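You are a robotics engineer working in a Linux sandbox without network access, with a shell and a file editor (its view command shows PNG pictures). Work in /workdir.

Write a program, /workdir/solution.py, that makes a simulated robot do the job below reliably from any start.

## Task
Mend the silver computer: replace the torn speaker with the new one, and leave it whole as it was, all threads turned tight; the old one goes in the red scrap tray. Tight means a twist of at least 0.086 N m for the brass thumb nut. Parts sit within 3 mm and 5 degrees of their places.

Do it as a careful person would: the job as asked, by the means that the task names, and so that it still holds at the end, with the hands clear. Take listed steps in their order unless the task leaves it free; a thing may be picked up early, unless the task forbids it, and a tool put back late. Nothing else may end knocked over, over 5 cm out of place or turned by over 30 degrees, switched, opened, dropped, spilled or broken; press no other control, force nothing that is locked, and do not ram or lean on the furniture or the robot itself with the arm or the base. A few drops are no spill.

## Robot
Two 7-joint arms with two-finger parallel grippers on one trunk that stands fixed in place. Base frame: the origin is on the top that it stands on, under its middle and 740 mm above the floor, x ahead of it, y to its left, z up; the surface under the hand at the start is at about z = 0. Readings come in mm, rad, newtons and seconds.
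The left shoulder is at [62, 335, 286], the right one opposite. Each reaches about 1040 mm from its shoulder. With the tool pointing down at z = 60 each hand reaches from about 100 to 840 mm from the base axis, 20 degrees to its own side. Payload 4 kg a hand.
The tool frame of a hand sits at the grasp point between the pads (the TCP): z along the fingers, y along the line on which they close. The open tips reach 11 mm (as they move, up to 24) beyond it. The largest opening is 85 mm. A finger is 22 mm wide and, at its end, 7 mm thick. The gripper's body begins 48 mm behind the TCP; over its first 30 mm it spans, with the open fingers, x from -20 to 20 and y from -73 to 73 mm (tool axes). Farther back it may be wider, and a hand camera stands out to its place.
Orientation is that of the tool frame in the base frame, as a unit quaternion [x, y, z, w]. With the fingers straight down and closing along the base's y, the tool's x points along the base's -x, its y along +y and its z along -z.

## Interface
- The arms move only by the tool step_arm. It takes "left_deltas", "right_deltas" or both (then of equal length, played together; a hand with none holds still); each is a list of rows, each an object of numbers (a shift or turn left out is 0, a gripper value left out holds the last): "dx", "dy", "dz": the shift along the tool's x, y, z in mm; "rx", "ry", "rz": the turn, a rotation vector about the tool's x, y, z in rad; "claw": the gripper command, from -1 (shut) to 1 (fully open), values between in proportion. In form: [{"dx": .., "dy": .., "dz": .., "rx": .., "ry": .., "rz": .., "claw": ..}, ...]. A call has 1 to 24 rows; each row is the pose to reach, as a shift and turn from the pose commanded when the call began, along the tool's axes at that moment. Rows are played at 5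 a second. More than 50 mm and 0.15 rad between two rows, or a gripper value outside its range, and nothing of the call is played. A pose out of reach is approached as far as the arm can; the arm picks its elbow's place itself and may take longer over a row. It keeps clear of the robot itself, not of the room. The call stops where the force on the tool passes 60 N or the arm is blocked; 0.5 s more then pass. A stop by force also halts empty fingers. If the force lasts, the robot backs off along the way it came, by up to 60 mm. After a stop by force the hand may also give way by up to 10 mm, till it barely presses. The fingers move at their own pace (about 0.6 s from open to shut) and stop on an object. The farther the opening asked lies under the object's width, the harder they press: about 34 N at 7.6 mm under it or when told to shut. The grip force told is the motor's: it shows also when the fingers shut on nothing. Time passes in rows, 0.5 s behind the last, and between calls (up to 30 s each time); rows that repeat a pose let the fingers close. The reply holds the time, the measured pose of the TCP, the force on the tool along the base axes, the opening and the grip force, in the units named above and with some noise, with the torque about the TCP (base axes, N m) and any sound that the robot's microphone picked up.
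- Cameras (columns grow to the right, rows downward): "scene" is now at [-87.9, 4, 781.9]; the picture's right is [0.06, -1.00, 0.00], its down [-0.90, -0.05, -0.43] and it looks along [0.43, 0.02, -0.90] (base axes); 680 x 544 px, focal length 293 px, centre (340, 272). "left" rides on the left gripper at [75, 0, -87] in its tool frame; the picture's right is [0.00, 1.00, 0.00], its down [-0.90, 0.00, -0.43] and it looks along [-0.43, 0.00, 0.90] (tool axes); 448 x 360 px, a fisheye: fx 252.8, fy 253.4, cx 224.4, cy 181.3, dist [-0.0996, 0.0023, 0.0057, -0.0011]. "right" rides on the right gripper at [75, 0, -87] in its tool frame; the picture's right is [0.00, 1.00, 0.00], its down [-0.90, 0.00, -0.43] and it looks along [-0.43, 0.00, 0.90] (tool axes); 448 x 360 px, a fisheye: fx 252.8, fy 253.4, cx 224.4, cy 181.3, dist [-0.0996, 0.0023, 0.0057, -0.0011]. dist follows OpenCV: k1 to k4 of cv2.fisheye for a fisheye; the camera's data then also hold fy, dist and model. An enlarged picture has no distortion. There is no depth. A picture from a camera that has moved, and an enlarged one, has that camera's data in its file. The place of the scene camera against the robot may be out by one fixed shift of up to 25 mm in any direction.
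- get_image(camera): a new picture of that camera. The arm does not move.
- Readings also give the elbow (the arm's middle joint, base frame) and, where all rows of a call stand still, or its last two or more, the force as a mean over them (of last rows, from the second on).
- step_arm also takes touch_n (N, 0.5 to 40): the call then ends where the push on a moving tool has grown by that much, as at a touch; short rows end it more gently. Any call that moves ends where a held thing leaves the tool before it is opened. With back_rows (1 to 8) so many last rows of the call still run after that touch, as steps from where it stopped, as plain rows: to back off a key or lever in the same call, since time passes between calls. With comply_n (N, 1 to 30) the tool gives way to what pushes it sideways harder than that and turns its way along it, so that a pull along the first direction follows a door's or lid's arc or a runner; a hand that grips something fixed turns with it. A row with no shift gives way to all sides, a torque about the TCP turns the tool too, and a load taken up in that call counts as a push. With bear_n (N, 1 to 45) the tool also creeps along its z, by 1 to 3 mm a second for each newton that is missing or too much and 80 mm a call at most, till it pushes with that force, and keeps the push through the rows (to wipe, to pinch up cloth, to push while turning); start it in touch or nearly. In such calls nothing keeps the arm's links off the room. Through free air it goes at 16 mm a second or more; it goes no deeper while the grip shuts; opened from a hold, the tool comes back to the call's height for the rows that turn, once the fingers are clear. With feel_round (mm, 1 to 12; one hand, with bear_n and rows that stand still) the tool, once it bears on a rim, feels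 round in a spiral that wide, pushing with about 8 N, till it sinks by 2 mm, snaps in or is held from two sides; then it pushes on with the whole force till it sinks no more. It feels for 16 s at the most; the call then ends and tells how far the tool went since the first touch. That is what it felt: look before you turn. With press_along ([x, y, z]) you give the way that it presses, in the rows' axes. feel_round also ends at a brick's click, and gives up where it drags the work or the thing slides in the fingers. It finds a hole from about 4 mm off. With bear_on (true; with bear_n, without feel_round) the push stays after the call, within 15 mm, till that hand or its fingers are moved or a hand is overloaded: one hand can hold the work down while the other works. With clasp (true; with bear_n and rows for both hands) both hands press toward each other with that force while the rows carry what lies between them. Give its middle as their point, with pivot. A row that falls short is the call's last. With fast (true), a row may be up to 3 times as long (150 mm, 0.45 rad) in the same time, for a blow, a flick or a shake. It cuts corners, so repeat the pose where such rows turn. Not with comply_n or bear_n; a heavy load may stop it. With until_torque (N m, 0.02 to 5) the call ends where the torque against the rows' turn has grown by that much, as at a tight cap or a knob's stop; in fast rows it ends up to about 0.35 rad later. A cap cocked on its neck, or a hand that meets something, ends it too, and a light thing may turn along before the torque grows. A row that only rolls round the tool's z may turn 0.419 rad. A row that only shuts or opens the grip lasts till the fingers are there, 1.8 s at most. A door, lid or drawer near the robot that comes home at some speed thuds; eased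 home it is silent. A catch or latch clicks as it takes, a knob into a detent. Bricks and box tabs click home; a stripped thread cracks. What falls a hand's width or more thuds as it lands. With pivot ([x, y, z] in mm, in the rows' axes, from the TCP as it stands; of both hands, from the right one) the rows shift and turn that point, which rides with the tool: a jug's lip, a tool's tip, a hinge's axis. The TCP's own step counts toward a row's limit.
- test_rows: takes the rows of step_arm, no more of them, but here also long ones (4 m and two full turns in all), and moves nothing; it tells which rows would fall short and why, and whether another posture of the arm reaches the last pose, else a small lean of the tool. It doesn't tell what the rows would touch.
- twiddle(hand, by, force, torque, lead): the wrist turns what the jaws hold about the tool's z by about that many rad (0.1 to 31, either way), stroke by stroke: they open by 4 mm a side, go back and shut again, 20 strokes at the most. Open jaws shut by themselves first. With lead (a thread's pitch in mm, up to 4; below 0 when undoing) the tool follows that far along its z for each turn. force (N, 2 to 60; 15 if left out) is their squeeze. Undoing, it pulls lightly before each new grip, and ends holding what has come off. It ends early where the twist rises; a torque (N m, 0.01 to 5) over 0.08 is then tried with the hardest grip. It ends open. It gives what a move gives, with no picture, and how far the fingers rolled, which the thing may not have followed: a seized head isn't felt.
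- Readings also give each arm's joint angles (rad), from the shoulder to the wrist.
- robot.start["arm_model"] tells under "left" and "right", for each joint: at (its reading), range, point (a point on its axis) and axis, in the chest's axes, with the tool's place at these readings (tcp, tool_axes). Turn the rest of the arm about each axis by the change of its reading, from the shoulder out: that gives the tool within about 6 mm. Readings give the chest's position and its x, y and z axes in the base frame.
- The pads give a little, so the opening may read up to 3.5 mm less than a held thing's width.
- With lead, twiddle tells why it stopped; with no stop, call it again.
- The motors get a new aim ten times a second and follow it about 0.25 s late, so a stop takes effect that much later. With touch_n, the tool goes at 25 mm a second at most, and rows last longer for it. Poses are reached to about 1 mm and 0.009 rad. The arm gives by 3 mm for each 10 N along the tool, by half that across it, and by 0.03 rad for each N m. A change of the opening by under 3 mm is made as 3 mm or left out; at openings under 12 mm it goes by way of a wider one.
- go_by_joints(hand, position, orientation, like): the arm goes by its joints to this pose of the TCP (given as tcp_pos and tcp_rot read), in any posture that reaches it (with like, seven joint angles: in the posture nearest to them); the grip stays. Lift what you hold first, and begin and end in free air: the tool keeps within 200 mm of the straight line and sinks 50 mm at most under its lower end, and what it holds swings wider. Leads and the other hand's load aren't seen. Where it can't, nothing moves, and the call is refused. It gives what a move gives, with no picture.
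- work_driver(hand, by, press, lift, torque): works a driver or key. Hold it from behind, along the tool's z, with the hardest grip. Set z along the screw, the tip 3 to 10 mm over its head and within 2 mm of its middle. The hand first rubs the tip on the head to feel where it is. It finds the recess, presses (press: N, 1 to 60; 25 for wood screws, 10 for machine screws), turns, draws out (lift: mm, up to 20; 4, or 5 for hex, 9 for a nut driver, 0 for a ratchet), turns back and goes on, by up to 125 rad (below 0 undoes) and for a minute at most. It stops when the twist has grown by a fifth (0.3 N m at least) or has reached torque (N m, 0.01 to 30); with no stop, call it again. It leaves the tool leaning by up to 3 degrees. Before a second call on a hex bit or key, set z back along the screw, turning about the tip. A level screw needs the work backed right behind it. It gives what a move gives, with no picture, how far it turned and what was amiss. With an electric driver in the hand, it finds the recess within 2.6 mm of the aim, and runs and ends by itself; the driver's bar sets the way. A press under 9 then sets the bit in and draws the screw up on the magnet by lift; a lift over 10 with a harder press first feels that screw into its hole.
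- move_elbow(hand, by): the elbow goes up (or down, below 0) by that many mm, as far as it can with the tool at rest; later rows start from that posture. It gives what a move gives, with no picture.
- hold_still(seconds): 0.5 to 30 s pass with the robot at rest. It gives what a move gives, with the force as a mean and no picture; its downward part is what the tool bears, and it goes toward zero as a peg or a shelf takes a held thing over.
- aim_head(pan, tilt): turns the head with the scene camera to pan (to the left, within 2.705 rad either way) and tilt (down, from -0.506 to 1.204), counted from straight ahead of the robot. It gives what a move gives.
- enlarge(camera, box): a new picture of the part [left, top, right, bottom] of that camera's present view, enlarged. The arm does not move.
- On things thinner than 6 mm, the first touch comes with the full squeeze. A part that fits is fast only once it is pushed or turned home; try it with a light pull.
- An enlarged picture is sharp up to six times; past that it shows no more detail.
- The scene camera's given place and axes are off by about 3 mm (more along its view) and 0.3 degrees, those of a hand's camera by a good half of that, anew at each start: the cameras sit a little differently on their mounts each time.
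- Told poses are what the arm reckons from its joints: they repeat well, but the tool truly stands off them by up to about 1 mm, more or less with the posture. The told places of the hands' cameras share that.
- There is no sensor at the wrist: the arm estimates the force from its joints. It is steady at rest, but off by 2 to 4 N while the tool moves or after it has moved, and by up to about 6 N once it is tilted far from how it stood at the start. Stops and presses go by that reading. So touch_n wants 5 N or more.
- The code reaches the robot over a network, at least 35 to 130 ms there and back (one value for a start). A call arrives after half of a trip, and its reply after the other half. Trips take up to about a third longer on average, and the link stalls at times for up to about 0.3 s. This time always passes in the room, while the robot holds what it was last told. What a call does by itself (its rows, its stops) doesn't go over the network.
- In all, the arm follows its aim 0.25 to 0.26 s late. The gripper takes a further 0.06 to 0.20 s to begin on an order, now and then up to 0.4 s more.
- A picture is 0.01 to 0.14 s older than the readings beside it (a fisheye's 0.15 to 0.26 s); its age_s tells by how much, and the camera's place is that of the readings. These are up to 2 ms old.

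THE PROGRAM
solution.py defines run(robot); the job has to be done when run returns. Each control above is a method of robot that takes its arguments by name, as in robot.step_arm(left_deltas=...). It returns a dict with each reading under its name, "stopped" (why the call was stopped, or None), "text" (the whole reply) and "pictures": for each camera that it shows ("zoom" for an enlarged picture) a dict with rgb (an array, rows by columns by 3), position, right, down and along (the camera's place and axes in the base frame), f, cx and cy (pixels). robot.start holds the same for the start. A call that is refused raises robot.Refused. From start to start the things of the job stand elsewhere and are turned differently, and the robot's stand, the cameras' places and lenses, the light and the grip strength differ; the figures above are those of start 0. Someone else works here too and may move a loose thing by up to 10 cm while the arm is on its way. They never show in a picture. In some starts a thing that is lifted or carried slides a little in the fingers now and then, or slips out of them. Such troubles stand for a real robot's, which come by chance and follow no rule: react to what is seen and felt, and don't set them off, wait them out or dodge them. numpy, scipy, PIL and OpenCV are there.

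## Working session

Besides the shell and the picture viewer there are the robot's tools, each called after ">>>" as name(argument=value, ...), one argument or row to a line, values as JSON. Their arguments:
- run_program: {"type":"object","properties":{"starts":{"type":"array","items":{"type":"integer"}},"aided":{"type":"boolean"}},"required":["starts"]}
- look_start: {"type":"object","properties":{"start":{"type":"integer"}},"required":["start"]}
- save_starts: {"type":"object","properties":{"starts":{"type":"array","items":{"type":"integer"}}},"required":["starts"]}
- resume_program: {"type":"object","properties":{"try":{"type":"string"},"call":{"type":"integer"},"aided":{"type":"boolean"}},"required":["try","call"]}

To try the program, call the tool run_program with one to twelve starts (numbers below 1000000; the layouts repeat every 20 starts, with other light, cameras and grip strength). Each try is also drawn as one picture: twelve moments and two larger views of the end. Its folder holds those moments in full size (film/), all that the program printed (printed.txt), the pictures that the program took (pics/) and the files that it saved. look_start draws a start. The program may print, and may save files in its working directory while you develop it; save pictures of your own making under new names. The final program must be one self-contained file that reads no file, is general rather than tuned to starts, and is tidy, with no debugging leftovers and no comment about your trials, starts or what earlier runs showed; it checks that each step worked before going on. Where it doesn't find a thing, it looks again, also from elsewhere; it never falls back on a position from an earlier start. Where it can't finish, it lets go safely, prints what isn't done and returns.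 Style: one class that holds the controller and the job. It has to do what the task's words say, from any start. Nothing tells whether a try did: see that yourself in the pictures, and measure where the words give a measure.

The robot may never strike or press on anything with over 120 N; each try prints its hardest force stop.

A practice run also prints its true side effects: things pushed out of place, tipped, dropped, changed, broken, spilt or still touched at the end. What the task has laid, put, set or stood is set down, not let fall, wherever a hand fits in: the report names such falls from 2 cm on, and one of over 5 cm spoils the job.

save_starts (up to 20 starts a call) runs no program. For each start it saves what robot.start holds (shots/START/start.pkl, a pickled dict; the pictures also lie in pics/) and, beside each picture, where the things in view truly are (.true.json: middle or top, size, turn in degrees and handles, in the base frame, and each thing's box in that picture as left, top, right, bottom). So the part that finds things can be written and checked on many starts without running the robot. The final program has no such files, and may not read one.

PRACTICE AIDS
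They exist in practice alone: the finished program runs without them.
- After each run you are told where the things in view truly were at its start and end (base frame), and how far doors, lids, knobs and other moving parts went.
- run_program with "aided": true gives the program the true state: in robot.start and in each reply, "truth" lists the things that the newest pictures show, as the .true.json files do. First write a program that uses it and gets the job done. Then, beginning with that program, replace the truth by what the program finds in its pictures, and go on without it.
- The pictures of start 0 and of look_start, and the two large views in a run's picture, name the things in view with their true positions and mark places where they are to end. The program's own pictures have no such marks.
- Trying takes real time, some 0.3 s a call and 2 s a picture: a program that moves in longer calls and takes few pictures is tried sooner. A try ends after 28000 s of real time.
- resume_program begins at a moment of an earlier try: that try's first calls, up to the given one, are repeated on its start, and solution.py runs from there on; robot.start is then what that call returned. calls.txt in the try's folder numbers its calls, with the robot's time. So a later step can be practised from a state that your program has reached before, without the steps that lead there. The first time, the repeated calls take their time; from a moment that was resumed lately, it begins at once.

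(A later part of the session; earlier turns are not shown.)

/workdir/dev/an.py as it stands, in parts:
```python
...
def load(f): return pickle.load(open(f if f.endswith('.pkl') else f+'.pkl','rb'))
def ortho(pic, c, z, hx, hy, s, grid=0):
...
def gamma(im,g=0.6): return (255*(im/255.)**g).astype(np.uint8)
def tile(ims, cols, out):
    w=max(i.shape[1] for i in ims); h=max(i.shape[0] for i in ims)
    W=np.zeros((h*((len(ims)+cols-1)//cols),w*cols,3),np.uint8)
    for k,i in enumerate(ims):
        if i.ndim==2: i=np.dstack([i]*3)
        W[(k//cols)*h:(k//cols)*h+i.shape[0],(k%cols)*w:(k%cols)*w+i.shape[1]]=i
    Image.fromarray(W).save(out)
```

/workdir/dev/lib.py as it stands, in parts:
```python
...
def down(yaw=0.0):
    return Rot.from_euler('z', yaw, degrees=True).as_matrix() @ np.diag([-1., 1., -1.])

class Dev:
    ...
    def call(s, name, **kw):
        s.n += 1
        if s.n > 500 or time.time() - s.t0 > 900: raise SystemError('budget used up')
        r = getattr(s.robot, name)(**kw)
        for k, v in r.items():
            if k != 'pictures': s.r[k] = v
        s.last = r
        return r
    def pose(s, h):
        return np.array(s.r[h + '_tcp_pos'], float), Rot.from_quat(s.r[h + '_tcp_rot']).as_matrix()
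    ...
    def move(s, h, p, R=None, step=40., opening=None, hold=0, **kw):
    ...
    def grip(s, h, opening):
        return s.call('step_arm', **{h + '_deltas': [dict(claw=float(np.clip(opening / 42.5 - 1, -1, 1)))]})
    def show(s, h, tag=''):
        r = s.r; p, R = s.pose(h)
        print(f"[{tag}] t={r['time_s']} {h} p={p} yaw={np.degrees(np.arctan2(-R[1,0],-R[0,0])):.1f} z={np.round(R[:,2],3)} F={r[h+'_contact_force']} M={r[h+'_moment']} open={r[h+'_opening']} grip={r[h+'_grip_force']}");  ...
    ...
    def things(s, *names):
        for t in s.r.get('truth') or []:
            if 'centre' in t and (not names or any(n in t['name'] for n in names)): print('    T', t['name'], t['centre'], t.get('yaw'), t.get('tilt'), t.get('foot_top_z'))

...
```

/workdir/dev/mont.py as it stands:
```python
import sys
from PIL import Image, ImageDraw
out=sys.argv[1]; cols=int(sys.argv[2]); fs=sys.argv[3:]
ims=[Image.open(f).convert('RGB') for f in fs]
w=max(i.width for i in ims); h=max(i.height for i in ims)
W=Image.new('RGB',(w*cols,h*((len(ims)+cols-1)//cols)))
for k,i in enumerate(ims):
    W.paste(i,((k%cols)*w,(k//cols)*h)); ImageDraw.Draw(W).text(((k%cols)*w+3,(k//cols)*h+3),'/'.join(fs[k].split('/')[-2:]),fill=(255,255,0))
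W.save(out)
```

>>> resume_program(
  try="007_start0",
  call=56,
  aided=true,
)

```text
start 0: the program ran to its end; ended at 321 s after 92 calls; force stops 0; side effects: none; picture: runs/011_start0/film.png
truly, at the start (base frame, mm): new speaker middle [220.0, -143.0, 14.0], turned -144.0 degrees; speaker bracket middle [251.0, 130.0, 30.0], turned -90.0 degrees; brass thumb nut middle [203.0, 130.0, 33.0], turned -90.0 degrees; brass thumb nut middle [299.0, 130.0, 33.0], turned -90.0 degrees; green speaker guard middle [266.0, 61.0, 23.0], turned -90.0 degrees; white speaker link middle [287.0, 183.0, 30.0], turned -90.0 degrees; torn speaker middle [253.0, 115.0, 20.0], turned -90.0 degrees; red scrap tray top [436.0, -141.0, 12.0], turned -90.0 degrees; speaker leaflet middle [630.0, 207.0, 133.0], turned -89.0 degrees; red scrap tray middle [436.0, -141.0, 18.0], turned -90.0 degrees; silver computer middle [309.0, 189.0, 22.0], turned -90.0 degrees; repair work board middle [351.0, 159.0, 4.0], turned -90.0 degrees
truly, at the end (base frame, mm): new speaker middle [220.0, -143.0, 14.0], turned -144.0 degrees; speaker bracket middle [495.0, 130.0, 13.0], turned 0.0 degrees; brass thumb nut middle [471.0, 100.0, 13.0], turned 111.0 degrees; brass thumb nut middle [470.0, 191.0, 13.0], turned 113.0 degrees; green speaker guard middle [471.0, 19.0, 14.0], turned -91.0 degrees; white speaker link middle [469.0, 151.0, 12.0], turned -90.0 degrees; torn speaker middle [252.0, 114.0, 20.0], turned -90.0 degrees; red scrap tray top [436.0, -141.0, 12.0], turned -90.0 degrees; silver computer middle [308.0, 189.0, 22.0], turned -90.0 degrees; repair work board middle [351.0, 159.0, 4.0], turned -90.0 degrees; red scrap tray middle [436.0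, -141.0, 18.0], turned -90.0 degrees; speaker leaflet middle [630.0, 207.0, 133.0], turned -89.0 degrees; purple cloth middle [375.0, 710.0, 14.0], its own corners [[257.0, 761.0, 12.0], [280.0, 652.0, 1.0], [426.0, 612.0, 1.0], [464.0, 821.0, 1.0]], 34% lying open
 yaw=80.2 z=[-0.003  0.    -1.   ] F=[0.6, -0.3, 2.5] M=[0.11, 0.04, 0.16] open=23.1 grip=0.1
[pull] t=270.1 right p=[298.1 130.5  65.4] yaw=80.2 z=[-0.003  0.    -1.   ] F=[0.4, -1.3, -0.6] M=[0.06, -0.07, 0.01] open=13.9 grip=33.8
[over] t=276.2 right p=[470.4 188.9  84.6] yaw=-90.3 z=[-0.006  0.006 -1.   ] F=[-1.0, -0.8, 0.5] M=[-0.13, -0.29, 0.11] open=13.9 grip=33.8
[set] t=280.3 right p=[470.5 190.2  33.5] yaw=-89.7 z=[ 0.004 -0.004 -1.   ] F=[-0.4, -1.2, 1.0] M=[0.02, -0.04, 0.13] open=13.9 grip=34.2
      >> stopped in row 8 (right hand): the force on the tool changed by as much as was asked; the commanded pose now lies on the row's line, as far along as the tool got
    T brass thumb nut [471.0, 100.0, 13.0] 111.0 0 [8.0, 17.0]
    T brass thumb nut [470.0, 191.0, 13.0] 113.0 0 [8.0, 17.0]
    T silver computer [308.0, 189.0, 22.0] -90.0 0 [8.0, 35.0]
[down] t=295.5 right p=[250.7 131.1  51.7] yaw=-180.0 z=[-0.004  0.004 -1.   ] F=[-1.2, 0.7, 1.5] M=[-0.34, -0.23, 0.32] open=24.0 grip=0.1
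[grip] t=296.6 right p=[250.6 131.1  51.9] yaw=-179.9 z=[-0.004  0.004 -1.   ] F=[-1.5, 0.2, 1.6] M=[-0.33, -0.25, 0.3] open=12.8 grip=34.1
[lift] t=298.9 right p=[250.7 131.8  64. ] yaw=-180.0 z=[-0.004  0.006 -1.   ] F=[-0.7, 0.3, -2.3] M=[-0.11, -0.2, -0.1] open=12.8 grip=34.5
    T speaker bracket [250.0, 132.0, 62.0] -90.0 0 [58.0, 67.0]
[set] t=307.7 right p=[495.6 130.8  34.4] yaw=-89.7 z=[ 0.    -0.003 -1.   ] F=[-0.8, 1.2, 0.8] M=[-0.23, -0.21, 0.28] open=12.8 grip=33.3
      >> stopped in row 9 (right hand): the force on the tool changed by as much as was asked; the commanded pose now lies on the row's line, as far along as the tool got
    T speaker bracket [495.0, 130.0, 13.0] 0.0 0 [8.0, 17.0]
    T new speaker [220.0, -143.0, 14.0] -144.0 0 [8.0, 19.0]
    T speaker bracket [495.0, 130.0, 13.0] 0.0 0 [8.0, 17.0]
    T brass thumb nut [471.0, 100.0, 13.0] 111.0 0 [8.0, 17.0]
    T brass thumb nut [470.0, 191.0, 13.0] 113.0 0 [8.0, 17.0]
    T green speaker guard [471.0, 19.0, 14.0] -91.0 0 [8.0, 20.0]
    T white speaker link [469.0, 151.0, 12.0] -90.0 0 [8.0, 16.0]
    T torn speaker [252.0, 114.0, 20.0] -90.0 0 [15.0, 26.0]
    T silver computer [308.0, 189.0, 22.0] -90.0 0 [8.0, 35.0]
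    T repair work board [351.0, 159.0, 4.0] -90.0 0 [0.0, 8.0]
    T red scrap tray [436.0, -141.0, 18.0] -90.0 0 [8.0, 28.0]
    T speaker leaflet [630.0, 207.0, 133.0] -89.0 0 [0.0, 265.0]
    T purple cloth [375.0, 710.0, 14.0] None None None
92 472.8398349285126
```

```bash
cd /workdir; R=$(ls -d runs/* | tail -1); cat $R/printed.txt | cut -c1-160 | head -22;  python3 dev/mont.py pics/m3.png 4 $R/nut*.png $R/b?_*.png $R/brk*.png;  python3 dev/mont.py pics/m2.png 3 $R/c?_all.png $R/c?_box.png; tail -1 $R/calls.txt
```

```text
[down] t=78.2 right p=[202.3 131.6  53.8] yaw=80.0 z=[-0.    -0.003 -1.   ] F=[-1.1, -0.2, 1.5] M=[-0.08, -0.36, 0.18] open=23.1 grip=0.2
[pull] t=162.6 right p=[202.8 131.4  65.5] yaw=80.0 z=[-0.004 -0.001 -1.   ] F=[-0.6, -0.7, -0.3] M=[0.15, -0.14, -0.04] open=13.9 grip=33.3
[over] t=169.4 right p=[469.5  99.2  84.1] yaw=-90.4 z=[-0.004  0.004 -1.   ] F=[-1.2, -0.3, 1.3] M=[-0.02, -0.27, -0.03] open=13.9 grip=33.9
[set] t=173.7 right p=[470.9 100.3  34.3] yaw=-89.8 z=[-0.003 -0.003 -1.   ] F=[-0.1, 0.6, 2.1] M=[-0.13, -0.09, 0.13] open=13.9 grip=34.1
      >> stopped in row 8 (right hand): the force on the tool changed by as much as was asked; the commanded pose now lies on the row's line, as far along as th
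    T brass thumb nut [471.0, 100.0, 13.0] 111.0 0 [8.0, 17.0]
    T brass thumb nut [298.0, 130.0, 33.0] -90.0 0 [28.0, 37.0]
    T silver computer [308.0, 189.0, 22.0] -90.0 0 [8.0, 35.0]
[down] t=184.4 right p=[298.3 131.3  53.8] yaw=80.2 z=[-0.003  0.    -1.   ] F=[0.6, -0.3, 2.5] M=[0.11, 0.04, 0.16] open=23.1 grip=0.1
[pull] t=270.1 right p=[298.1 130.5  65.4] yaw=80.2 z=[-0.003  0.    -1.   ] F=[0.4, -1.3, -0.6] M=[0.06, -0.07, 0.01] open=13.9 grip=33.8
[over] t=276.2 right p=[470.4 188.9  84.6] yaw=-90.3 z=[-0.006  0.006 -1.   ] F=[-1.0, -0.8, 0.5] M=[-0.13, -0.29, 0.11] open=13.9 grip=33.8
[set] t=280.3 right p=[470.5 190.2  33.5] yaw=-89.7 z=[ 0.004 -0.004 -1.   ] F=[-0.4, -1.2, 1.0] M=[0.02, -0.04, 0.13] open=13.9 grip=34.2
      >> stopped in row 8 (right hand): the force on the tool changed by as much as was asked; the commanded pose now lies on the row's line, as far along as th
    T brass thumb nut [471.0, 100.0, 13.0] 111.0 0 [8.0, 17.0]
    T brass thumb nut [470.0, 191.0, 13.0] 113.0 0 [8.0, 17.0]
    T silver computer [308.0, 189.0, 22.0] -90.0 0 [8.0, 35.0]
[down] t=295.5 right p=[250.7 131.1  51.7] yaw=-180.0 z=[-0.004  0.004 -1.   ] F=[-1.2, 0.7, 1.5] M=[-0.34, -0.23, 0.32] open=24.0 grip=0.1
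[grip] t=296.6 right p=[250.6 131.1  51.9] yaw=-179.9 z=[-0.004  0.004 -1.   ] F=[-1.5, 0.2, 1.6] M=[-0.33, -0.25, 0.3] open=12.8 grip=34.1
[lift] t=298.9 right p=[250.7 131.8  64. ] yaw=-180.0 z=[-0.004  0.006 -1.   ] F=[-0.7, 0.3, -2.3] M=[-0.11, -0.2, -0.1] open=12.8 grip=34.5
    T speaker bracket [250.0, 132.0, 62.0] -90.0 0 [58.0, 67.0]
[set] t=307.7 right p=[495.6 130.8  34.4] yaw=-89.7 z=[ 0.    -0.003 -1.   ] F=[-0.8, 1.2, 0.8] M=[-0.23, -0.21, 0.28] open=12.8 grip=33.3
      >> stopped in row 9 (right hand): the force on the tool changed by as much as was asked; the commanded pose now lies on the row's line, as far along as th
148 320.7 s enlarge
```

View /workdir/pics/m3.png

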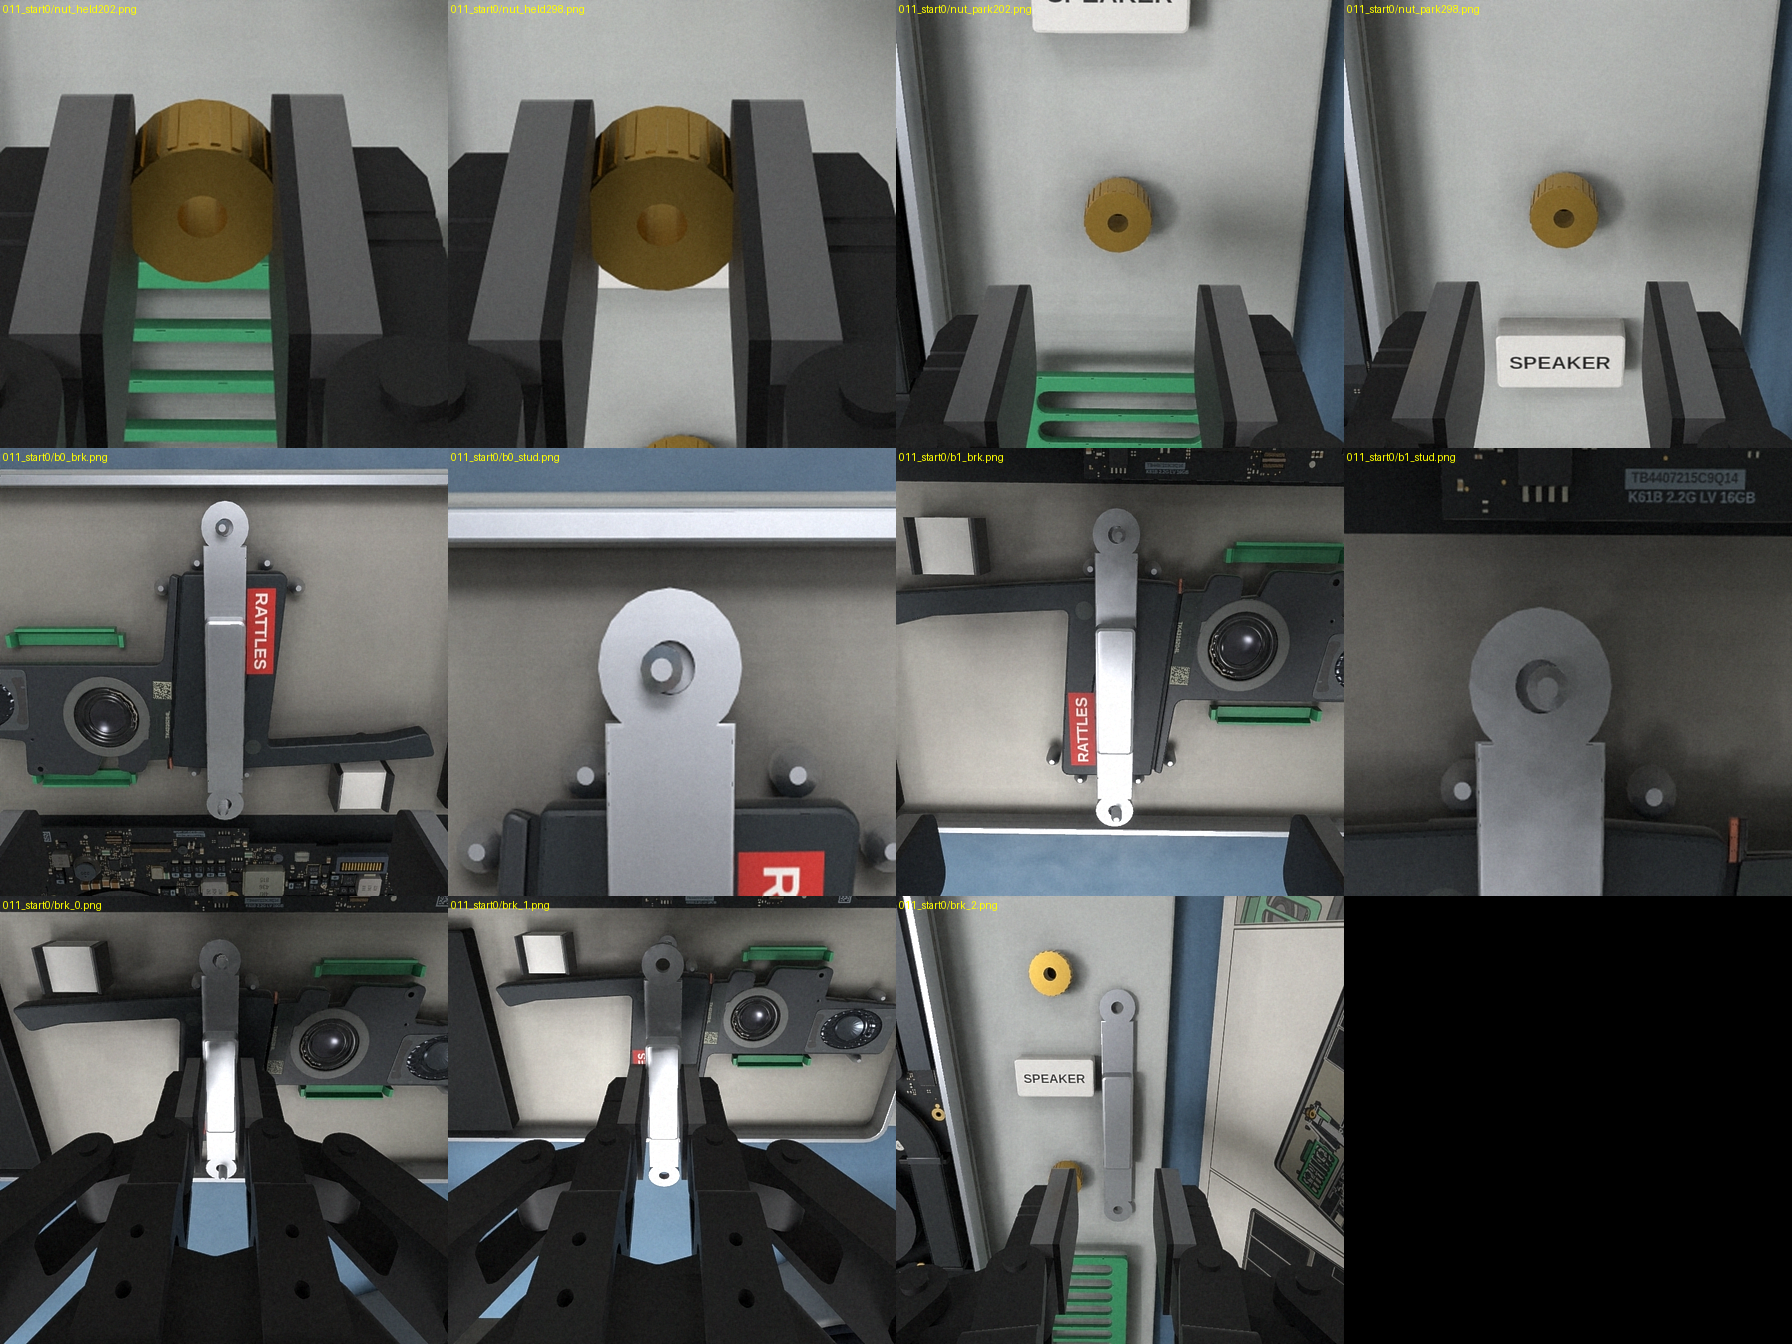

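```bash
cd /workdir; python3 - <<'EOF'
import sys; sys.path.insert(0,'dev')
from an import *
R='runs/011_start0/'
def fix(p):
    # remove the camera offset of this start (tool frame)
    r=p['readings']; Rm=Rot.from_quat(r['right_tcp_rot']).as_matrix(); p=dict(p); p['position']=p['position']+Rm@np.array([-1.6,1.55,0]); return p
ims=[gamma(ortho(fix(load(R+f'c{i}_all')),(253,115),25,62,102,7,grid=10),0.7) for i in (0,2)]
tile(ims,1,'pics/m2.png')
EOF
```

```text
(no output)
```

View /workdir/pics/m2.png

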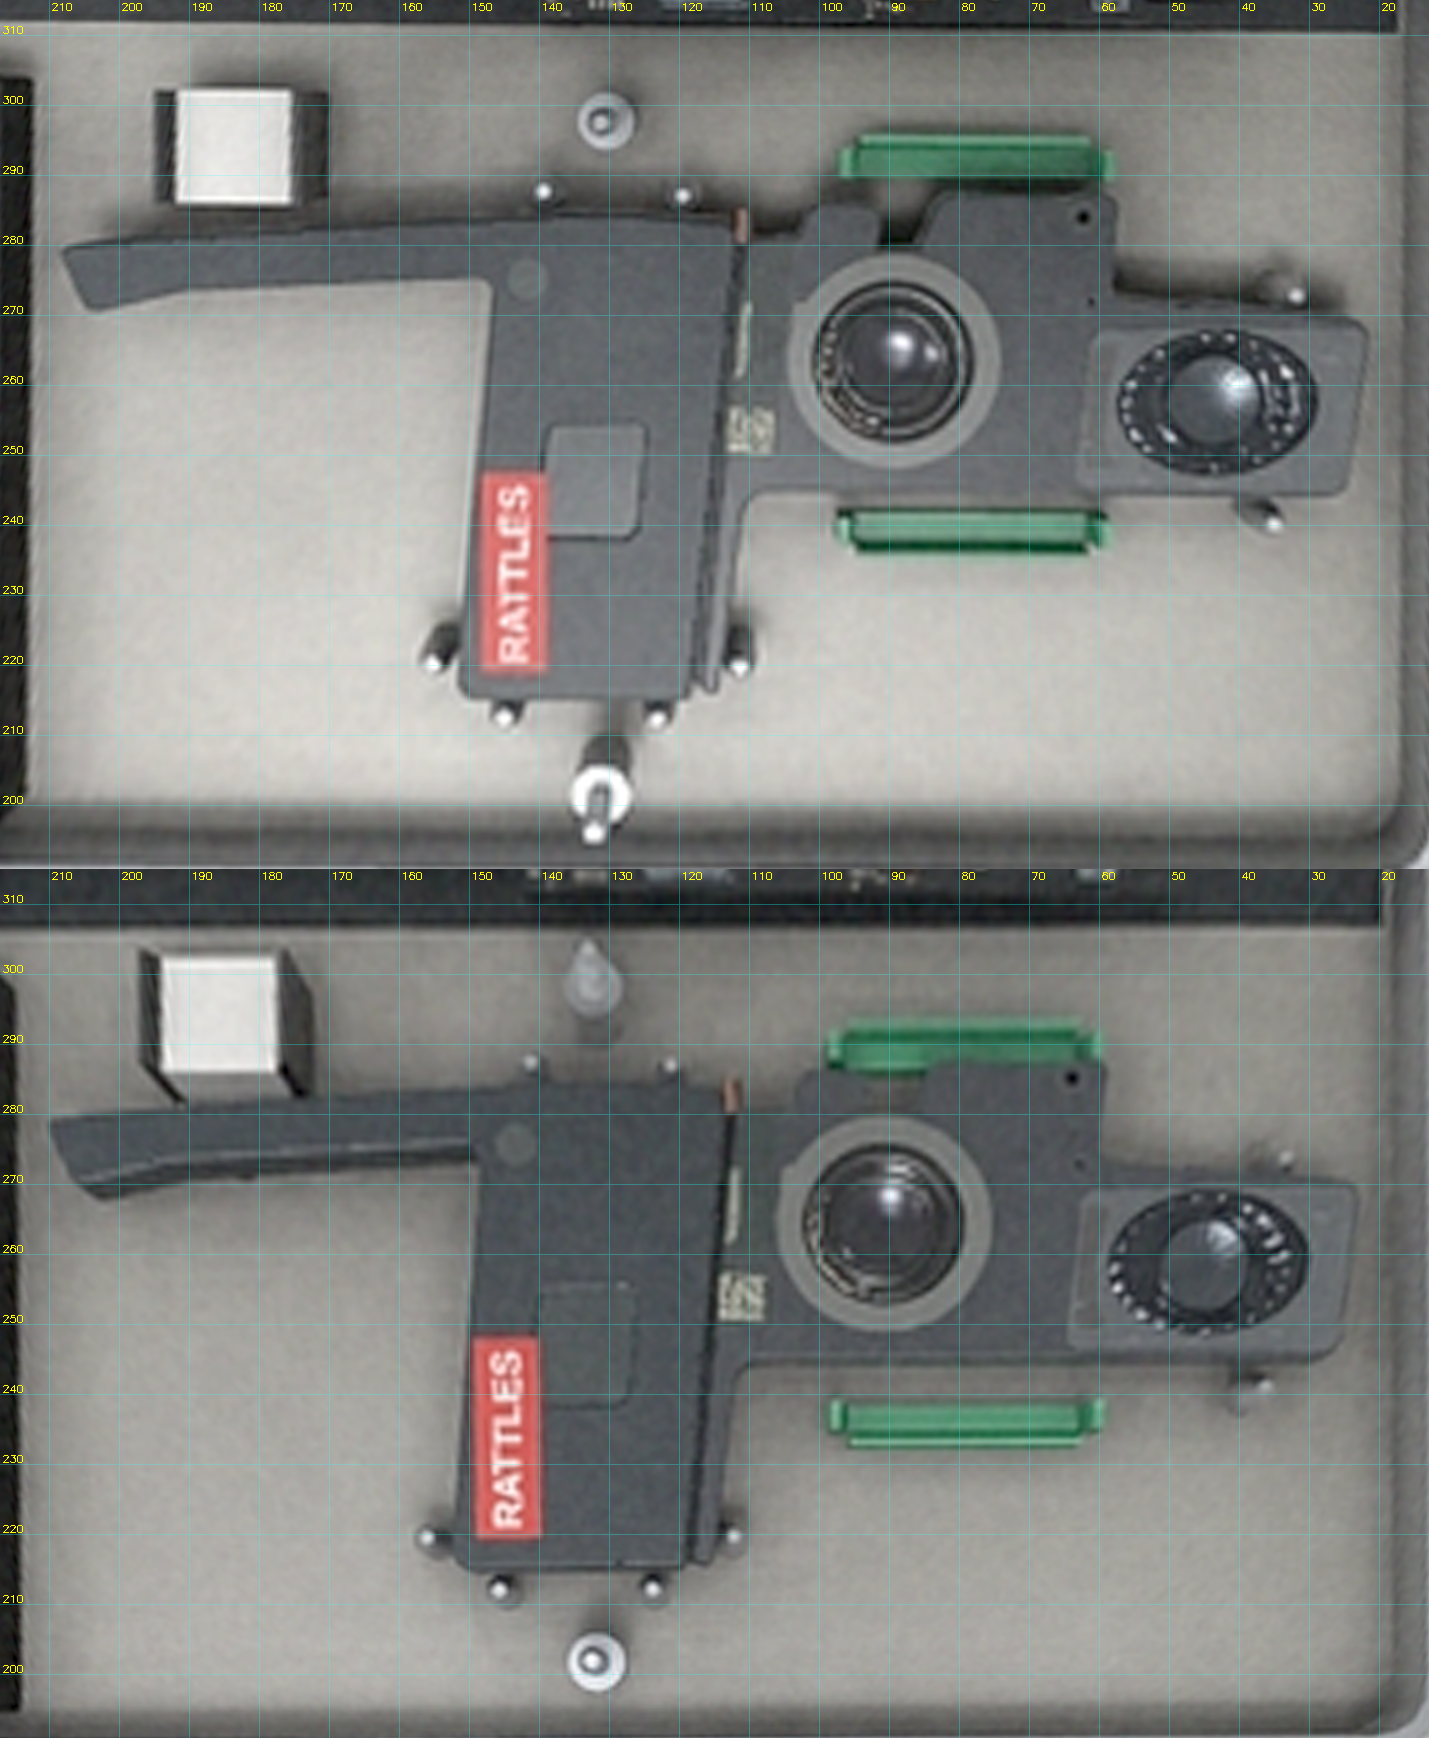

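```bash
cd /workdir; cat > dev/e9.py <<'EOF'
def run(robot):
    d = Dev(robot); h='right'
    def roll(a, per=0.418, pre=None, **kw):
        n=int(np.ceil(abs(a)/per)); rows=[dict(rz=a*(i+1)/n) for i in range(n)]
        if pre is not None: rows=[dict(claw=pre/42.5-1)]+rows
        d.call('step_arm',right_deltas=rows,**kw)
    T=2*np.pi
    # the seated speaker, views that differ by the last joint alone
    d.move(h,[255,115,110],down(-90)); q=np.array(d.r['right_joint angles']); p=d.pose(h)[0]
    for i,yaw in enumerate([0,-90,-180,-255]):
        like=q.copy(); like[6]+=np.radians(yaw+90)
        t=time.time(); d.call('go_by_joints',hand=h,position=list(map(float,p)),orientation=list(map(float,Rot.from_matrix(down(yaw)).as_quat())),like=list(map(float,like))); d.show(h,'gbj'); print(d.r['right_joint angles'], like, time.time()-t)
        d.look(h,[253,115,24],135,f'c{i}_all'); d.look(h,[262,175,24],60,f'c{i}_l'); d.look(h,[240,130,24],60,f'c{i}_m'); d.look(h,[262,62,24],60,f'c{i}_r')
    R=down(-270+2); g=np.array([279.0,161.3,18+24.4])
    d.move(h,g+[0,0,30],R,opening=17,hold=2); d.look(h,[260,120,24],120,'s0')
    d.move(h,g,R,step=2,touch_n=5); d.show(h,'down'); 
    d.grip(h,0); d.show(h,'grip'); d.look(h,[260,115,24],140,'s1'); g=d.pose(h)[0]; R=d.pose(h)[1]
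    d.rel(h,[0,0,14],step=2,touch_n=6); d.show(h,'lift'); d.rel(h,[0,0,14],step=5); d.things('torn')
    d.look(h,[260,115,50],140,'s2')
    d.move(h,[330,-60,70],R,step=25); d.move(h,[335,-10,70],R); d.things('torn')
    d.move(h,[462,-95,70],R,step=25); d.look(h,[436,-141,50],140,'s3')
    d.move(h,[462,-95,50],R,step=8); d.move(h,[462,-95,30],R,step=1.5,touch_n=5); d.show(h,'tray'); gt=d.pose(h)[0]
    d.grip(h,17); d.rel(h,[0,0,60],step=10); d.things('torn'); d.look(h,[436,-141,22],120,'s4')
    for i,(yaw,p) in enumerate([(-270,[255,185,90]),(-180,[200,130,90]),(-90,[250,70,90]),(0,[305,130,90])]):
        d.move(h, np.array(p), down(yaw), opening=85)
        d.look(h,[253,125,20],150,f'e{i}_all'); d.look(h,[280,185,22],55,f'e{i}_l'); d.look(h,[250,130,24],85,f'e{i}_m'); d.look(h,[264,78,18],55,f'e{i}_r')
    # the same speaker back in
    d.move(h,gt+[0,0,40],R,opening=17); d.move(h,gt+[0,0,0.3],R,step=3,touch_n=5); d.grip(h,0); d.show(h,'regrip'); d.rel(h,[0,0,30],step=5)
    d.move(h,g+[0,0,28],R,step=25); d.look(h,[260,115,50],140,'s5'); d.things('torn')
    d.move(h,g+[0,0,14],R,step=5); d.move(h,g-[0,0,5],R,step=1.5,touch_n=5); d.show(h,'seat'); d.grip(h,17); d.rel(h,[0,0,40],step=8)
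    d.look(h,[260,120,24],120,'s6'); d.things('torn','computer')
    def fetch(p,yaw,o):
        d.move(h,[p[0],p[1],80],down(yaw),opening=o); d.move(h,p,down(yaw),step=5,touch_n=6); d.grip(h,0); d.show(h,'fetch'); d.rel(h,[0,0,45],step=8)
    fetch([495.6,130.8,34.6],-89.7,21)
    d.move(h,[250.6,131.0,72],down(-180),step=25); d.look(h,[251,130,40],110,'k0'); d.things('bracket')
    d.move(h,[250.6,131.0,45],down(-180),step=1.5,touch_n=5); d.show(h,'bracket'); d.grip(h,22); d.rel(h,[0,0,30],step=8); d.things('bracket','computer')
    fetch([470.9,100.3,34.5],-89.8,24)
    x,y=202.3,130.9; R=down(55)
    d.move(h,[x,y,75],R,step=25); d.show(h); print(d.r['right_joint angles']); d.look(h,[x,y,45],45,'n0')
    d.move(h,[x,y,50],R,step=1.5,touch_n=5); d.show(h,'nut on'); z=d.pose(h)[0][2]
    for k in range(5):
        roll(T,pre=0); d.show(h,'in'); d.things('nut')
        roll(-T,pre=23); d.move(h,[x,y,z-0.7*(k+1)],R)
    for k in range(2):
        t=time.time(); d.call('twiddle',hand=h,by=14,lead=0.7,force=15,torque=0.13); d.show(h,'tw'); print(time.time()-t); d.things('nut','computer')
    d.rel(h,[0,0,30],step=8); d.look(h,[x,y,35],45,'n1')
    for nm,p,yaw,o,t in [('guard',[471,40,34.5],-90.4,69,[266.0,82.2,42.6]),('link',[470.3,150.6,35.9],-180,28,[287.0,184.3,53.4])]:
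        fetch(p,yaw,o); t=np.array(t); R=down(round(yaw))
        d.move(h,t+[0,0,25],R,step=25); d.things(nm); d.look(h,t-[0,0,0],90,nm+'0')
        d.move(h,t+[0,0,10],R,step=5); d.move(h,t-[0,0,3],R,step=1.5,touch_n=5); d.show(h,'touch'); d.things(nm)
        for k in range(5):
            d.call('step_arm',right_deltas=[dict(dz=1.2)]*3); d.show(h,'push')
        d.things(nm)
        d.call('step_arm',right_deltas=[dict(dz=-5)]*3); d.show(h,'back')
        d.grip(h,o); d.rel(h,[0,0,30],step=8); d.things(nm,'computer')
    print(d.n, time.time()-d.t0)
EOF
sed -i 's/time.time() - s.t0 > 900/time.time() - s.t0 > 1500/' dev/lib.py; cat dev/lib.py dev/e9.py > solution.py; python3 -c "import solution"
```

```text
(no output)
```

>>> resume_program(
  try="011_start0",
  call=148,
  aided=true,
)

```text
start 0: the program ran to its end; ended at 601 s after 138 calls; force stops 0; side effects: none; picture: runs/012_start0/film.png
truly, at the start (base frame, mm): new speaker middle [220.0, -143.0, 14.0], turned -144.0 degrees; speaker bracket middle [251.0, 130.0, 30.0], turned -90.0 degrees; brass thumb nut middle [203.0, 130.0, 33.0], turned -90.0 degrees; brass thumb nut middle [299.0, 130.0, 33.0], turned -90.0 degrees; green speaker guard middle [266.0, 61.0, 23.0], turned -90.0 degrees; white speaker link middle [287.0, 183.0, 30.0], turned -90.0 degrees; torn speaker middle [253.0, 115.0, 20.0], turned -90.0 degrees; red scrap tray top [436.0, -141.0, 12.0], turned -90.0 degrees; speaker leaflet middle [630.0, 207.0, 133.0], turned -89.0 degrees; red scrap tray middle [436.0, -141.0, 18.0], turned -90.0 degrees; silver computer middle [309.0, 189.0, 22.0], turned -90.0 degrees; repair work board middle [351.0, 159.0, 4.0], turned -90.0 degrees
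truly, at the end (base frame, mm): new speaker middle [220.0, -143.0, 14.0], turned -144.0 degrees; speaker bracket middle [250.0, 130.0, 30.0], turned -90.0 degrees; brass thumb nut middle [202.0, 131.0, 33.0], turned 134.0 degrees; brass thumb nut middle [470.0, 191.0, 13.0], turned 113.0 degrees; green speaker guard middle [471.0, 19.0, 14.0], turned -91.0 degrees; white speaker link middle [286.0, 184.0, 31.0], turned -90.0 degrees; torn speaker middle [252.0, 115.0, 20.0], turned -90.0 degrees; red scrap tray top [436.0, -141.0, 12.0], turned -90.0 degrees; silver computer middle [308.0, 189.0, 22.0], turned -90.0 degrees; repair work board middle [351.0, 159.0, 4.0], turned -90.0 degrees; speaker leaflet middle [630.0, 207.0, 133.0], turned -89.0 degrees; red scrap tray middle [436.0, -141.0, 18.0], turned -90.0 degrees; purple cloth middle [375.0, 710.0, 14.0], its own corners [[257.0, 761.0, 12.0], [280.0, 652.0, 1.0], [426.0, 612.0, 1.0], [464.0, 821.0, 1.0]], 34% lying open
w=-89.8 z=[-0.003 -0.    -1.   ] F=[-1.7, -1.5, 6.3] M=[-0.06, -0.14, 0.05] open=0.0 grip=23.8
[push] t=571.2 right p=[266.2  82.7  49.9] yaw=-89.8 z=[-0.003 -0.    -1.   ] F=[-2.0, -2.0, 8.4] M=[-0.09, -0.15, 0.04] open=0.0 grip=23.5
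[push] t=572.4 right p=[266.2  82.8  49.8] yaw=-89.8 z=[-0.003 -0.    -1.   ] F=[-2.5, -3.0, 12.6] M=[-0.14, -0.12, 0.05] open=0.0 grip=23.6
[push] t=573.5 right p=[266.2  82.9  49.8] yaw=-89.8 z=[-0.004 -0.001 -1.   ] F=[-2.8, -3.7, 14.9] M=[-0.17, -0.12, 0.05] open=0.0 grip=23.7
    T green speaker guard [471.0, 19.0, 14.0] -91.0 0 [8.0, 20.0]
[back] t=574.7 right p=[266.2  82.8  50.1] yaw=-89.8 z=[-0.003  0.003 -1.   ] F=[-1.2, 0.4, 4.4] M=[-0.03, -0.09, 0.04] open=0.0 grip=23.6
    T green speaker guard [471.0, 19.0, 14.0] -91.0 0 [8.0, 20.0]
    T silver computer [308.0, 189.0, 22.0] -90.0 0 [8.0, 35.0]
[fetch] t=583.8 right p=[470.5 150.8  36.4] yaw=-179.9 z=[ 0.004  0.004 -1.   ] F=[-0.3, 0.2, 0.1] M=[-0.01, -0.14, 0.0] open=16.0 grip=34.0
    T white speaker link [286.0, 184.0, 54.0] -90.0 1 [50.0, 58.0]
[touch] t=591.4 right p=[287.3 184.   55. ] yaw=-180.0 z=[-0.004  0.004 -1.   ] F=[-0.7, -0.8, 1.1] M=[-0.12, 0.02, 0.09] open=16.0 grip=33.7
      >> stopped in row 9 (right hand): the force on the tool changed by as much as was asked; the commanded pose now lies on the row's line, as far along as the tool got
    T white speaker link [286.0, 184.0, 31.0] -90.0 0 [27.0, 35.0]
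[push] t=592.6 right p=[287.5 184.3  54.9] yaw=-180.0 z=[-0.004  0.002 -1.   ] F=[-1.0, -2.5, 3.0] M=[-0.17, 0.02, 0.1] open=16.0 grip=34.0
[push] t=593.8 right p=[287.5 184.3  54.9] yaw=-180.0 z=[-0.002  0.002 -1.   ] F=[-0.4, -3.1, 4.6] M=[-0.18, 0.01, 0.1] open=16.0 grip=33.6
[push] t=594.9 right p=[287.5 184.4  54.8] yaw=-180.0 z=[-0.002  0.002 -1.   ] F=[-0.5, -3.8, 6.2] M=[-0.19, 0.02, 0.1] open=16.0 grip=33.6
[push] t=596.0 right p=[287.5 184.4  54.8] yaw=179.9 z=[-0.002  0.002 -1.   ] F=[-1.1, -5.1, 9.7] M=[-0.23, 0.03, 0.09] open=16.0 grip=34.0
[push] t=597.2 right p=[287.5 184.4  54.7] yaw=-180.0 z=[-0.002  0.006 -1.   ] F=[-1.1, -4.1, 10.8] M=[-0.23, 0.03, 0.08] open=16.0 grip=34.1
    T white speaker link [286.0, 184.0, 31.0] -90.0 0 [27.0, 35.0]
[back] t=598.4 right p=[287.3 184.2  54.9] yaw=-180.0 z=[-0.002  0.004 -1.   ] F=[0.6, -1.3, 3.5] M=[-0.12, 0.03, 0.08] open=16.0 grip=33.6
    T white speaker link [286.0, 184.0, 31.0] -90.0 0 [27.0, 35.0]
    T silver computer [308.0, 189.0, 22.0] -90.0 0 [8.0, 35.0]
138 381.2298946380615
```

```bash
cd /workdir; R=$(ls -d runs/* | tail -1); cat $R/printed.txt | cut -c1-250 | sed 's/the force on the tool changed.*/touch/' | head -130;  python3 dev/mont.py pics/m3.png 4 $R/s?.png $R/k0.png $R/n?.png $R/guard0.png $R/link0.png;  python3 dev/mont.py pics/m2.png 4 $R/e?_*.png; tail -1 $R/calls.txt
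```

```text
[gbj] t=328.9 right p=[254.9 115.7 110.6] yaw=-0.1 z=[ 0.  0. -1.] F=[-0.4, -0.7, 0.2] M=[0.06, -0.13, -0.09] open=85.2 grip=0.1
[1.548, 0.691, 0.627, 1.669, -0.482, 0.941, 2.4] [ 1.604       0.719       0.731       1.67       -0.565       0.977
  2.47279633] 3.1757702827453613
[gbj] t=334.7 right p=[254.3 115.5 110.9] yaw=-89.9 z=[ 0.004  0.001 -1.   ] F=[-0.4, -0.1, 0.2] M=[0.11, -0.01, -0.02] open=85.2 grip=0.0
[1.632, 0.728, 0.771, 1.677, -0.59, 0.981, 0.922] [ 1.604  0.719  0.731  1.67  -0.565  0.977  0.902] 4.02060604095459
[gbj] t=340.9 right p=[255.  115.4 110.7] yaw=-179.8 z=[-0.002  0.002 -1.   ] F=[-1.1, -0.5, 0.1] M=[-0.03, -0.17, 0.21] open=85.2 grip=0.0
[1.585, 0.707, 0.695, 1.672, -0.538, 0.96, -0.689] [ 1.604       0.719       0.731       1.67       -0.565       0.977
 -0.66879633] 3.130023717880249
[gbj] t=346.1 right p=[254.9 114.9 110.9] yaw=105.1 z=[ 0.002  0.003 -1.   ] F=[-0.7, 0.6, 0.3] M=[-0.3, 0.01, -0.02] open=85.2 grip=0.2
[1.599, 0.71, 0.716, 1.676, -0.548, 0.962, -1.99] [ 1.604       0.719       0.731       1.67       -0.565       0.977
 -1.97779327] 2.6196556091308594
[down] t=351.4 right p=[279.3 162.1  52.7] yaw=91.9 z=[ 0.004 -0.001 -1.   ] F=[-1.3, -0.3, 2.3] M=[0.07, -0.06, 0.12] open=16.8 grip=0.1
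      >> stopped in row 12 (right hand): touch
[grip] t=352.4 right p=[279.3 162.   52.6] yaw=91.9 z=[ 0.004 -0.004 -1.   ] F=[-1.0, 0.0, 1.2] M=[0.07, -0.11, 0.12] open=0.0 grip=27.5
[lift] t=354.5 right p=[278.6 161.2  67.5] yaw=91.9 z=[ 0.004 -0.001 -1.   ] F=[-0.1, -0.2, -1.9] M=[0.03, -0.03, -0.26] open=0.0 grip=27.7
    T torn speaker [252.0, 114.0, 20.0] -90.0 0 [15.0, 26.0]
    T torn speaker [252.0, 114.0, 20.0] -90.0 0 [15.0, 26.0]
[tray] t=365.7 right p=[462.1 -94.3  36.3] yaw=91.9 z=[ 0.004 -0.001 -1.   ] F=[-0.4, -0.6, 2.7] M=[-0.02, -0.04, 0.25] open=0.0 grip=27.4
      >> stopped in row 12 (right hand): touch
    T torn speaker [252.0, 114.0, 20.0] -90.0 0 [15.0, 26.0]
[regrip] t=395.4 right p=[462.2 -94.2  36.3] yaw=91.9 z=[ 0.003 -0.006 -1.   ] F=[-0.1, -0.2, 0.5] M=[-0.11, 0.15, 0.12] open=0.0 grip=27.5
    T torn speaker [252.0, 114.0, 20.0] -90.0 0 [15.0, 26.0]
[seat] t=405.0 right p=[279.4 162.7  50.1] yaw=91.9 z=[ 0.003  0.    -1.   ] F=[-0.5, -0.7, 2.2] M=[0.12, -0.11, 0.26] open=0.0 grip=27.1
      >> stopped in row 13 (right hand): touch
    T torn speaker [252.0, 114.0, 20.0] -90.0 0 [15.0, 26.0]
    T silver computer [308.0, 189.0, 22.0] -90.0 0 [8.0, 35.0]
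[fetch] t=416.9 right p=[496.4 130.6  34. ] yaw=-89.4 z=[-0.001 -0.004 -1.   ] F=[-0.7, 0.3, 0.8] M=[-0.22, -0.25, 0.13] open=13.3 grip=33.7
    T speaker bracket [250.0, 132.0, 50.0] -90.0 0 [45.0, 55.0]
[bracket] t=424.5 right p=[250.3 131.2  59.7] yaw=180.0 z=[ 0.006  0.004 -1.   ] F=[-1.5, -1.4, -1.0] M=[-0.04, -0.25, 0.18] open=12.8 grip=33.7
      >> stopped in row 10 (right hand): touch
    T speaker bracket [250.0, 131.0, 30.0] -90.0 0 [26.0, 35.0]
    T silver computer [308.0, 189.0, 22.0] -90.0 0 [8.0, 35.0]
[fetch] t=433.4 right p=[471.  100.4  34.6] yaw=-89.8 z=[-0.004  0.001 -1.   ] F=[-1.1, -1.1, 0.8] M=[0.06, -0.19, 0.25] open=13.9 grip=33.7
[] t=439.5 right p=[202.1 129.9  73.8] yaw=55.2 z=[ 0.005 -0.002 -1.   ] F=[2.1, -0.5, 0.4] M=[0.09, 0.31, 0.02] open=13.9 grip=34.1
[0.853, 0.81, -0.689, 1.682, 0.642, 0.89, 2.295]
[nut on] t=442.6 right p=[202.4 130.8  58.8] yaw=55.0 z=[ 0.005 -0.002 -1.   ] F=[-0.4, 0.4, 1.4] M=[-0.13, -0.05, 0.18] open=13.9 grip=33.7
      >> stopped in row 12 (right hand): touch
[in] t=448.6 right p=[202.1 130.4  58.2] yaw=55.1 z=[ 0.004  0.002 -1.   ] F=[-0.3, -0.4, -2.9] M=[-0.14, -0.12, 0.1] open=13.9 grip=33.6
    T brass thumb nut [202.0, 130.0, 37.0] -103.0 0 [32.0, 41.0]
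    T brass thumb nut [470.0, 191.0, 13.0] 113.0 0 [8.0, 17.0]
[in] t=462.5 right p=[202.3 130.9  56.8] yaw=54.8 z=[ 0.003  0.004 -1.   ] F=[0.0, -0.4, 1.1] M=[-0.19, -0.06, -0.08] open=13.9 grip=34.0
    T brass thumb nut [202.0, 130.0, 36.0] -102.0 0 [31.0, 40.0]
    T brass thumb nut [470.0, 191.0, 13.0] 113.0 0 [8.0, 17.0]
[in] t=475.9 right p=[202.  130.3  55.9] yaw=54.9 z=[ 0.    -0.004 -1.   ] F=[-3.3, -1.6, -0.5] M=[0.0, -0.19, 0.06] open=13.9 grip=33.8
    T brass thumb nut [202.0, 130.0, 35.0] -102.0 0 [31.0, 40.0]
    T brass thumb nut [470.0, 191.0, 13.0] 113.0 0 [8.0, 17.0]
[in] t=489.0 right p=[202.3 130.8  56. ] yaw=54.9 z=[-0.001  0.002 -1.   ] F=[0.5, -1.1, -0.4] M=[-0.03, -0.05, 0.09] open=13.9 grip=34.3
    T brass thumb nut [202.0, 130.0, 34.0] -102.0 0 [30.0, 39.0]
    T brass thumb nut [470.0, 191.0, 13.0] 113.0 0 [8.0, 17.0]
[in] t=501.9 right p=[202.2 130.3  55.9] yaw=54.7 z=[ 0.001 -0.002 -1.   ] F=[-0.3, -0.8, -0.1] M=[0.02, -0.17, 0.09] open=13.9 grip=33.8
    T brass thumb nut [202.0, 130.0, 34.0] -102.0 0 [29.0, 38.0]
    T brass thumb nut [470.0, 191.0, 13.0] 113.0 0 [8.0, 17.0]
[tw] t=541.6 right p=[202.2 130.7  54.9] yaw=161.6 z=[-0.006  0.003 -1.   ] F=[-0.4, -0.1, 0.5] M=[0.08, -0.03, 0.03] open=21.9 grip=0.1
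      >> fingers rolled: 8.116 | strokes: 4 | stopped: the twist at the wrist rose to the torque asked for
51.17106294631958
    T brass thumb nut [202.0, 130.0, 33.0] 139.0 0 [28.0, 37.0]
    T brass thumb nut [470.0, 191.0, 13.0] 113.0 0 [8.0, 17.0]
    T silver computer [308.0, 189.0, 22.0] -90.0 0 [8.0, 35.0]
[tw] t=552.5 right p=[202.3 130.5  54.8] yaw=156.8 z=[-0.009  0.006 -1.   ] F=[-0.9, -1.0, 0.4] M=[-0.01, -0.02, -0.06] open=21.9 grip=0.0
      >> fingers rolled: 0.035 | strokes: 2 | stopped: the twist at the wrist rose to the torque asked for
17.134220123291016
    T brass thumb nut [202.0, 130.0, 33.0] 134.0 0 [28.0, 37.0]
    T brass thumb nut [470.0, 191.0, 13.0] 113.0 0 [8.0, 17.0]
    T silver computer [308.0, 189.0, 22.0] -90.0 0 [8.0, 35.0]
[fetch] t=561.4 right p=[469.   42.4  44.4] yaw=-90.1 z=[ 0.003  0.006 -1.   ] F=[-6.4, -1.6, 18.4] M=[-0.08, 0.05, 0.03] open=0.0 grip=23.7
    T green speaker guard [471.0, 19.0, 14.0] -91.0 0 [8.0, 20.0]
[touch] t=567.8 right p=[266.2  82.6  50.2] yaw=-89.8 z=[-0.006  0.003 -1.   ] F=[-1.2, -0.6, 2.3] M=[-0.01, -0.16, 0.06] open=0.0 grip=27.6
      >> stopped in row 5 (right hand): touch
    T green speaker guard [471.0, 19.0, 14.0] -91.0 0 [8.0, 20.0]
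[push] t=569.0 right p=[266.2  82.6  50.1] yaw=-89.8 z=[-0.006 -0.    -1.   ] F=[-1.4, -1.0, 4.1] M=[-0.02, -0.13, 0.05] open=0.0 grip=23.9
[push] t=570.1 right p=[266.2  82.7  50. ] yaw=-89.8 z=[-0.003 -0.    -1.   ] F=[-1.7, -1.5, 6.3] M=[-0.06, -0.14, 0.05] open=0.0 grip=23.8
[push] t=571.2 right p=[266.2  82.7  49.9] yaw=-89.8 z=[-0.003 -0.    -1.   ] F=[-2.0, -2.0, 8.4] M=[-0.09, -0.15, 0.04] open=0.0 grip=23.5
[push] t=572.4 right p=[266.2  82.8  49.8] yaw=-89.8 z=[-0.003 -0.    -1.   ] F=[-2.5, -3.0, 12.6] M=[-0.14, -0.12, 0.05] open=0.0 grip=23.6
[push] t=573.5 right p=[266.2  82.9  49.8] yaw=-89.8 z=[-0.004 -0.001 -1.   ] F=[-2.8, -3.7, 14.9] M=[-0.17, -0.12, 0.05] open=0.0 grip=23.7
    T green speaker guard [471.0, 19.0, 14.0] -91.0 0 [8.0, 20.0]
[back] t=574.7 right p=[266.2  82.8  50.1] yaw=-89.8 z=[-0.003  0.003 -1.   ] F=[-1.2, 0.4, 4.4] M=[-0.03, -0.09, 0.04] open=0.0 grip=23.6
    T green speaker guard [471.0, 19.0, 14.0] -91.0 0 [8.0, 20.0]
    T silver computer [308.0, 189.0, 22.0] -90.0 0 [8.0, 35.0]
[fetch] t=583.8 right p=[470.5 150.8  36.4] yaw=-179.9 z=[ 0.004  0.004 -1.   ] F=[-0.3, 0.2, 0.1] M=[-0.01, -0.14, 0.0] open=16.0 grip=34.0
    T white speaker link [286.0, 184.0, 54.0] -90.0 1 [50.0, 58.0]
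[touch] t=591.4 right p=[287.3 184.   55. ] yaw=-180.0 z=[-0.004  0.004 -1.   ] F=[-0.7, -0.8, 1.1] M=[-0.12, 0.02, 0.09] open=16.0 grip=33.7
      >> stopped in row 9 (right hand): touch
    T white speaker link [286.0, 184.0, 31.0] -90.0 0 [27.0, 35.0]
[push] t=592.6 right p=[287.5 184.3  54.9] yaw=-180.0 z=[-0.004  0.002 -1.   ] F=[-1.0, -2.5, 3.0] M=[-0.17, 0.02, 0.1] open=16.0 grip=34.0
[push] t=593.8 right p=[287.5 184.3  54.9] yaw=-180.0 z=[-0.002  0.002 -1.   ] F=[-0.4, -3.1, 4.6] M=[-0.18, 0.01, 0.1] open=16.0 grip=33.6
[push] t=594.9 right p=[287.5 184.4  54.8] yaw=-180.0 z=[-0.002  0.002 -1.   ] F=[-0.5, -3.8, 6.2] M=[-0.19, 0.02, 0.1] open=16.0 grip=33.6
[push] t=596.0 right p=[287.5 184.4  54.8] yaw=179.9 z=[-0.002  0.002 -1.   ] F=[-1.1, -5.1, 9.7] M=[-0.23, 0.03, 0.09] open=16.0 grip=34.0
[push] t=597.2 right p=[287.5 184.4  54.7] yaw=-180.0 z=[-0.002  0.006 -1.   ] F=[-1.1, -4.1, 10.8] M=[-0.23, 0.03, 0.08] open=16.0 grip=34.1
    T white speaker link [286.0, 184.0, 31.0] -90.0 0 [27.0, 35.0]
[back] t=598.4 right p=[287.3 184.2  54.9] yaw=-180.0 z=[-0.002  0.004 -1.   ] F=[0.6, -1.3, 3.5] M=[-0.12, 0.03, 0.08] open=16.0 grip=33.6
    T white speaker link [286.0, 184.0, 31.0] -90.0 0 [27.0, 35.0]
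    T silver computer [308.0, 189.0, 22.0] -90.0 0 [8.0, 35.0]
138 381.2298946380615
286 600.7 s step_arm
```

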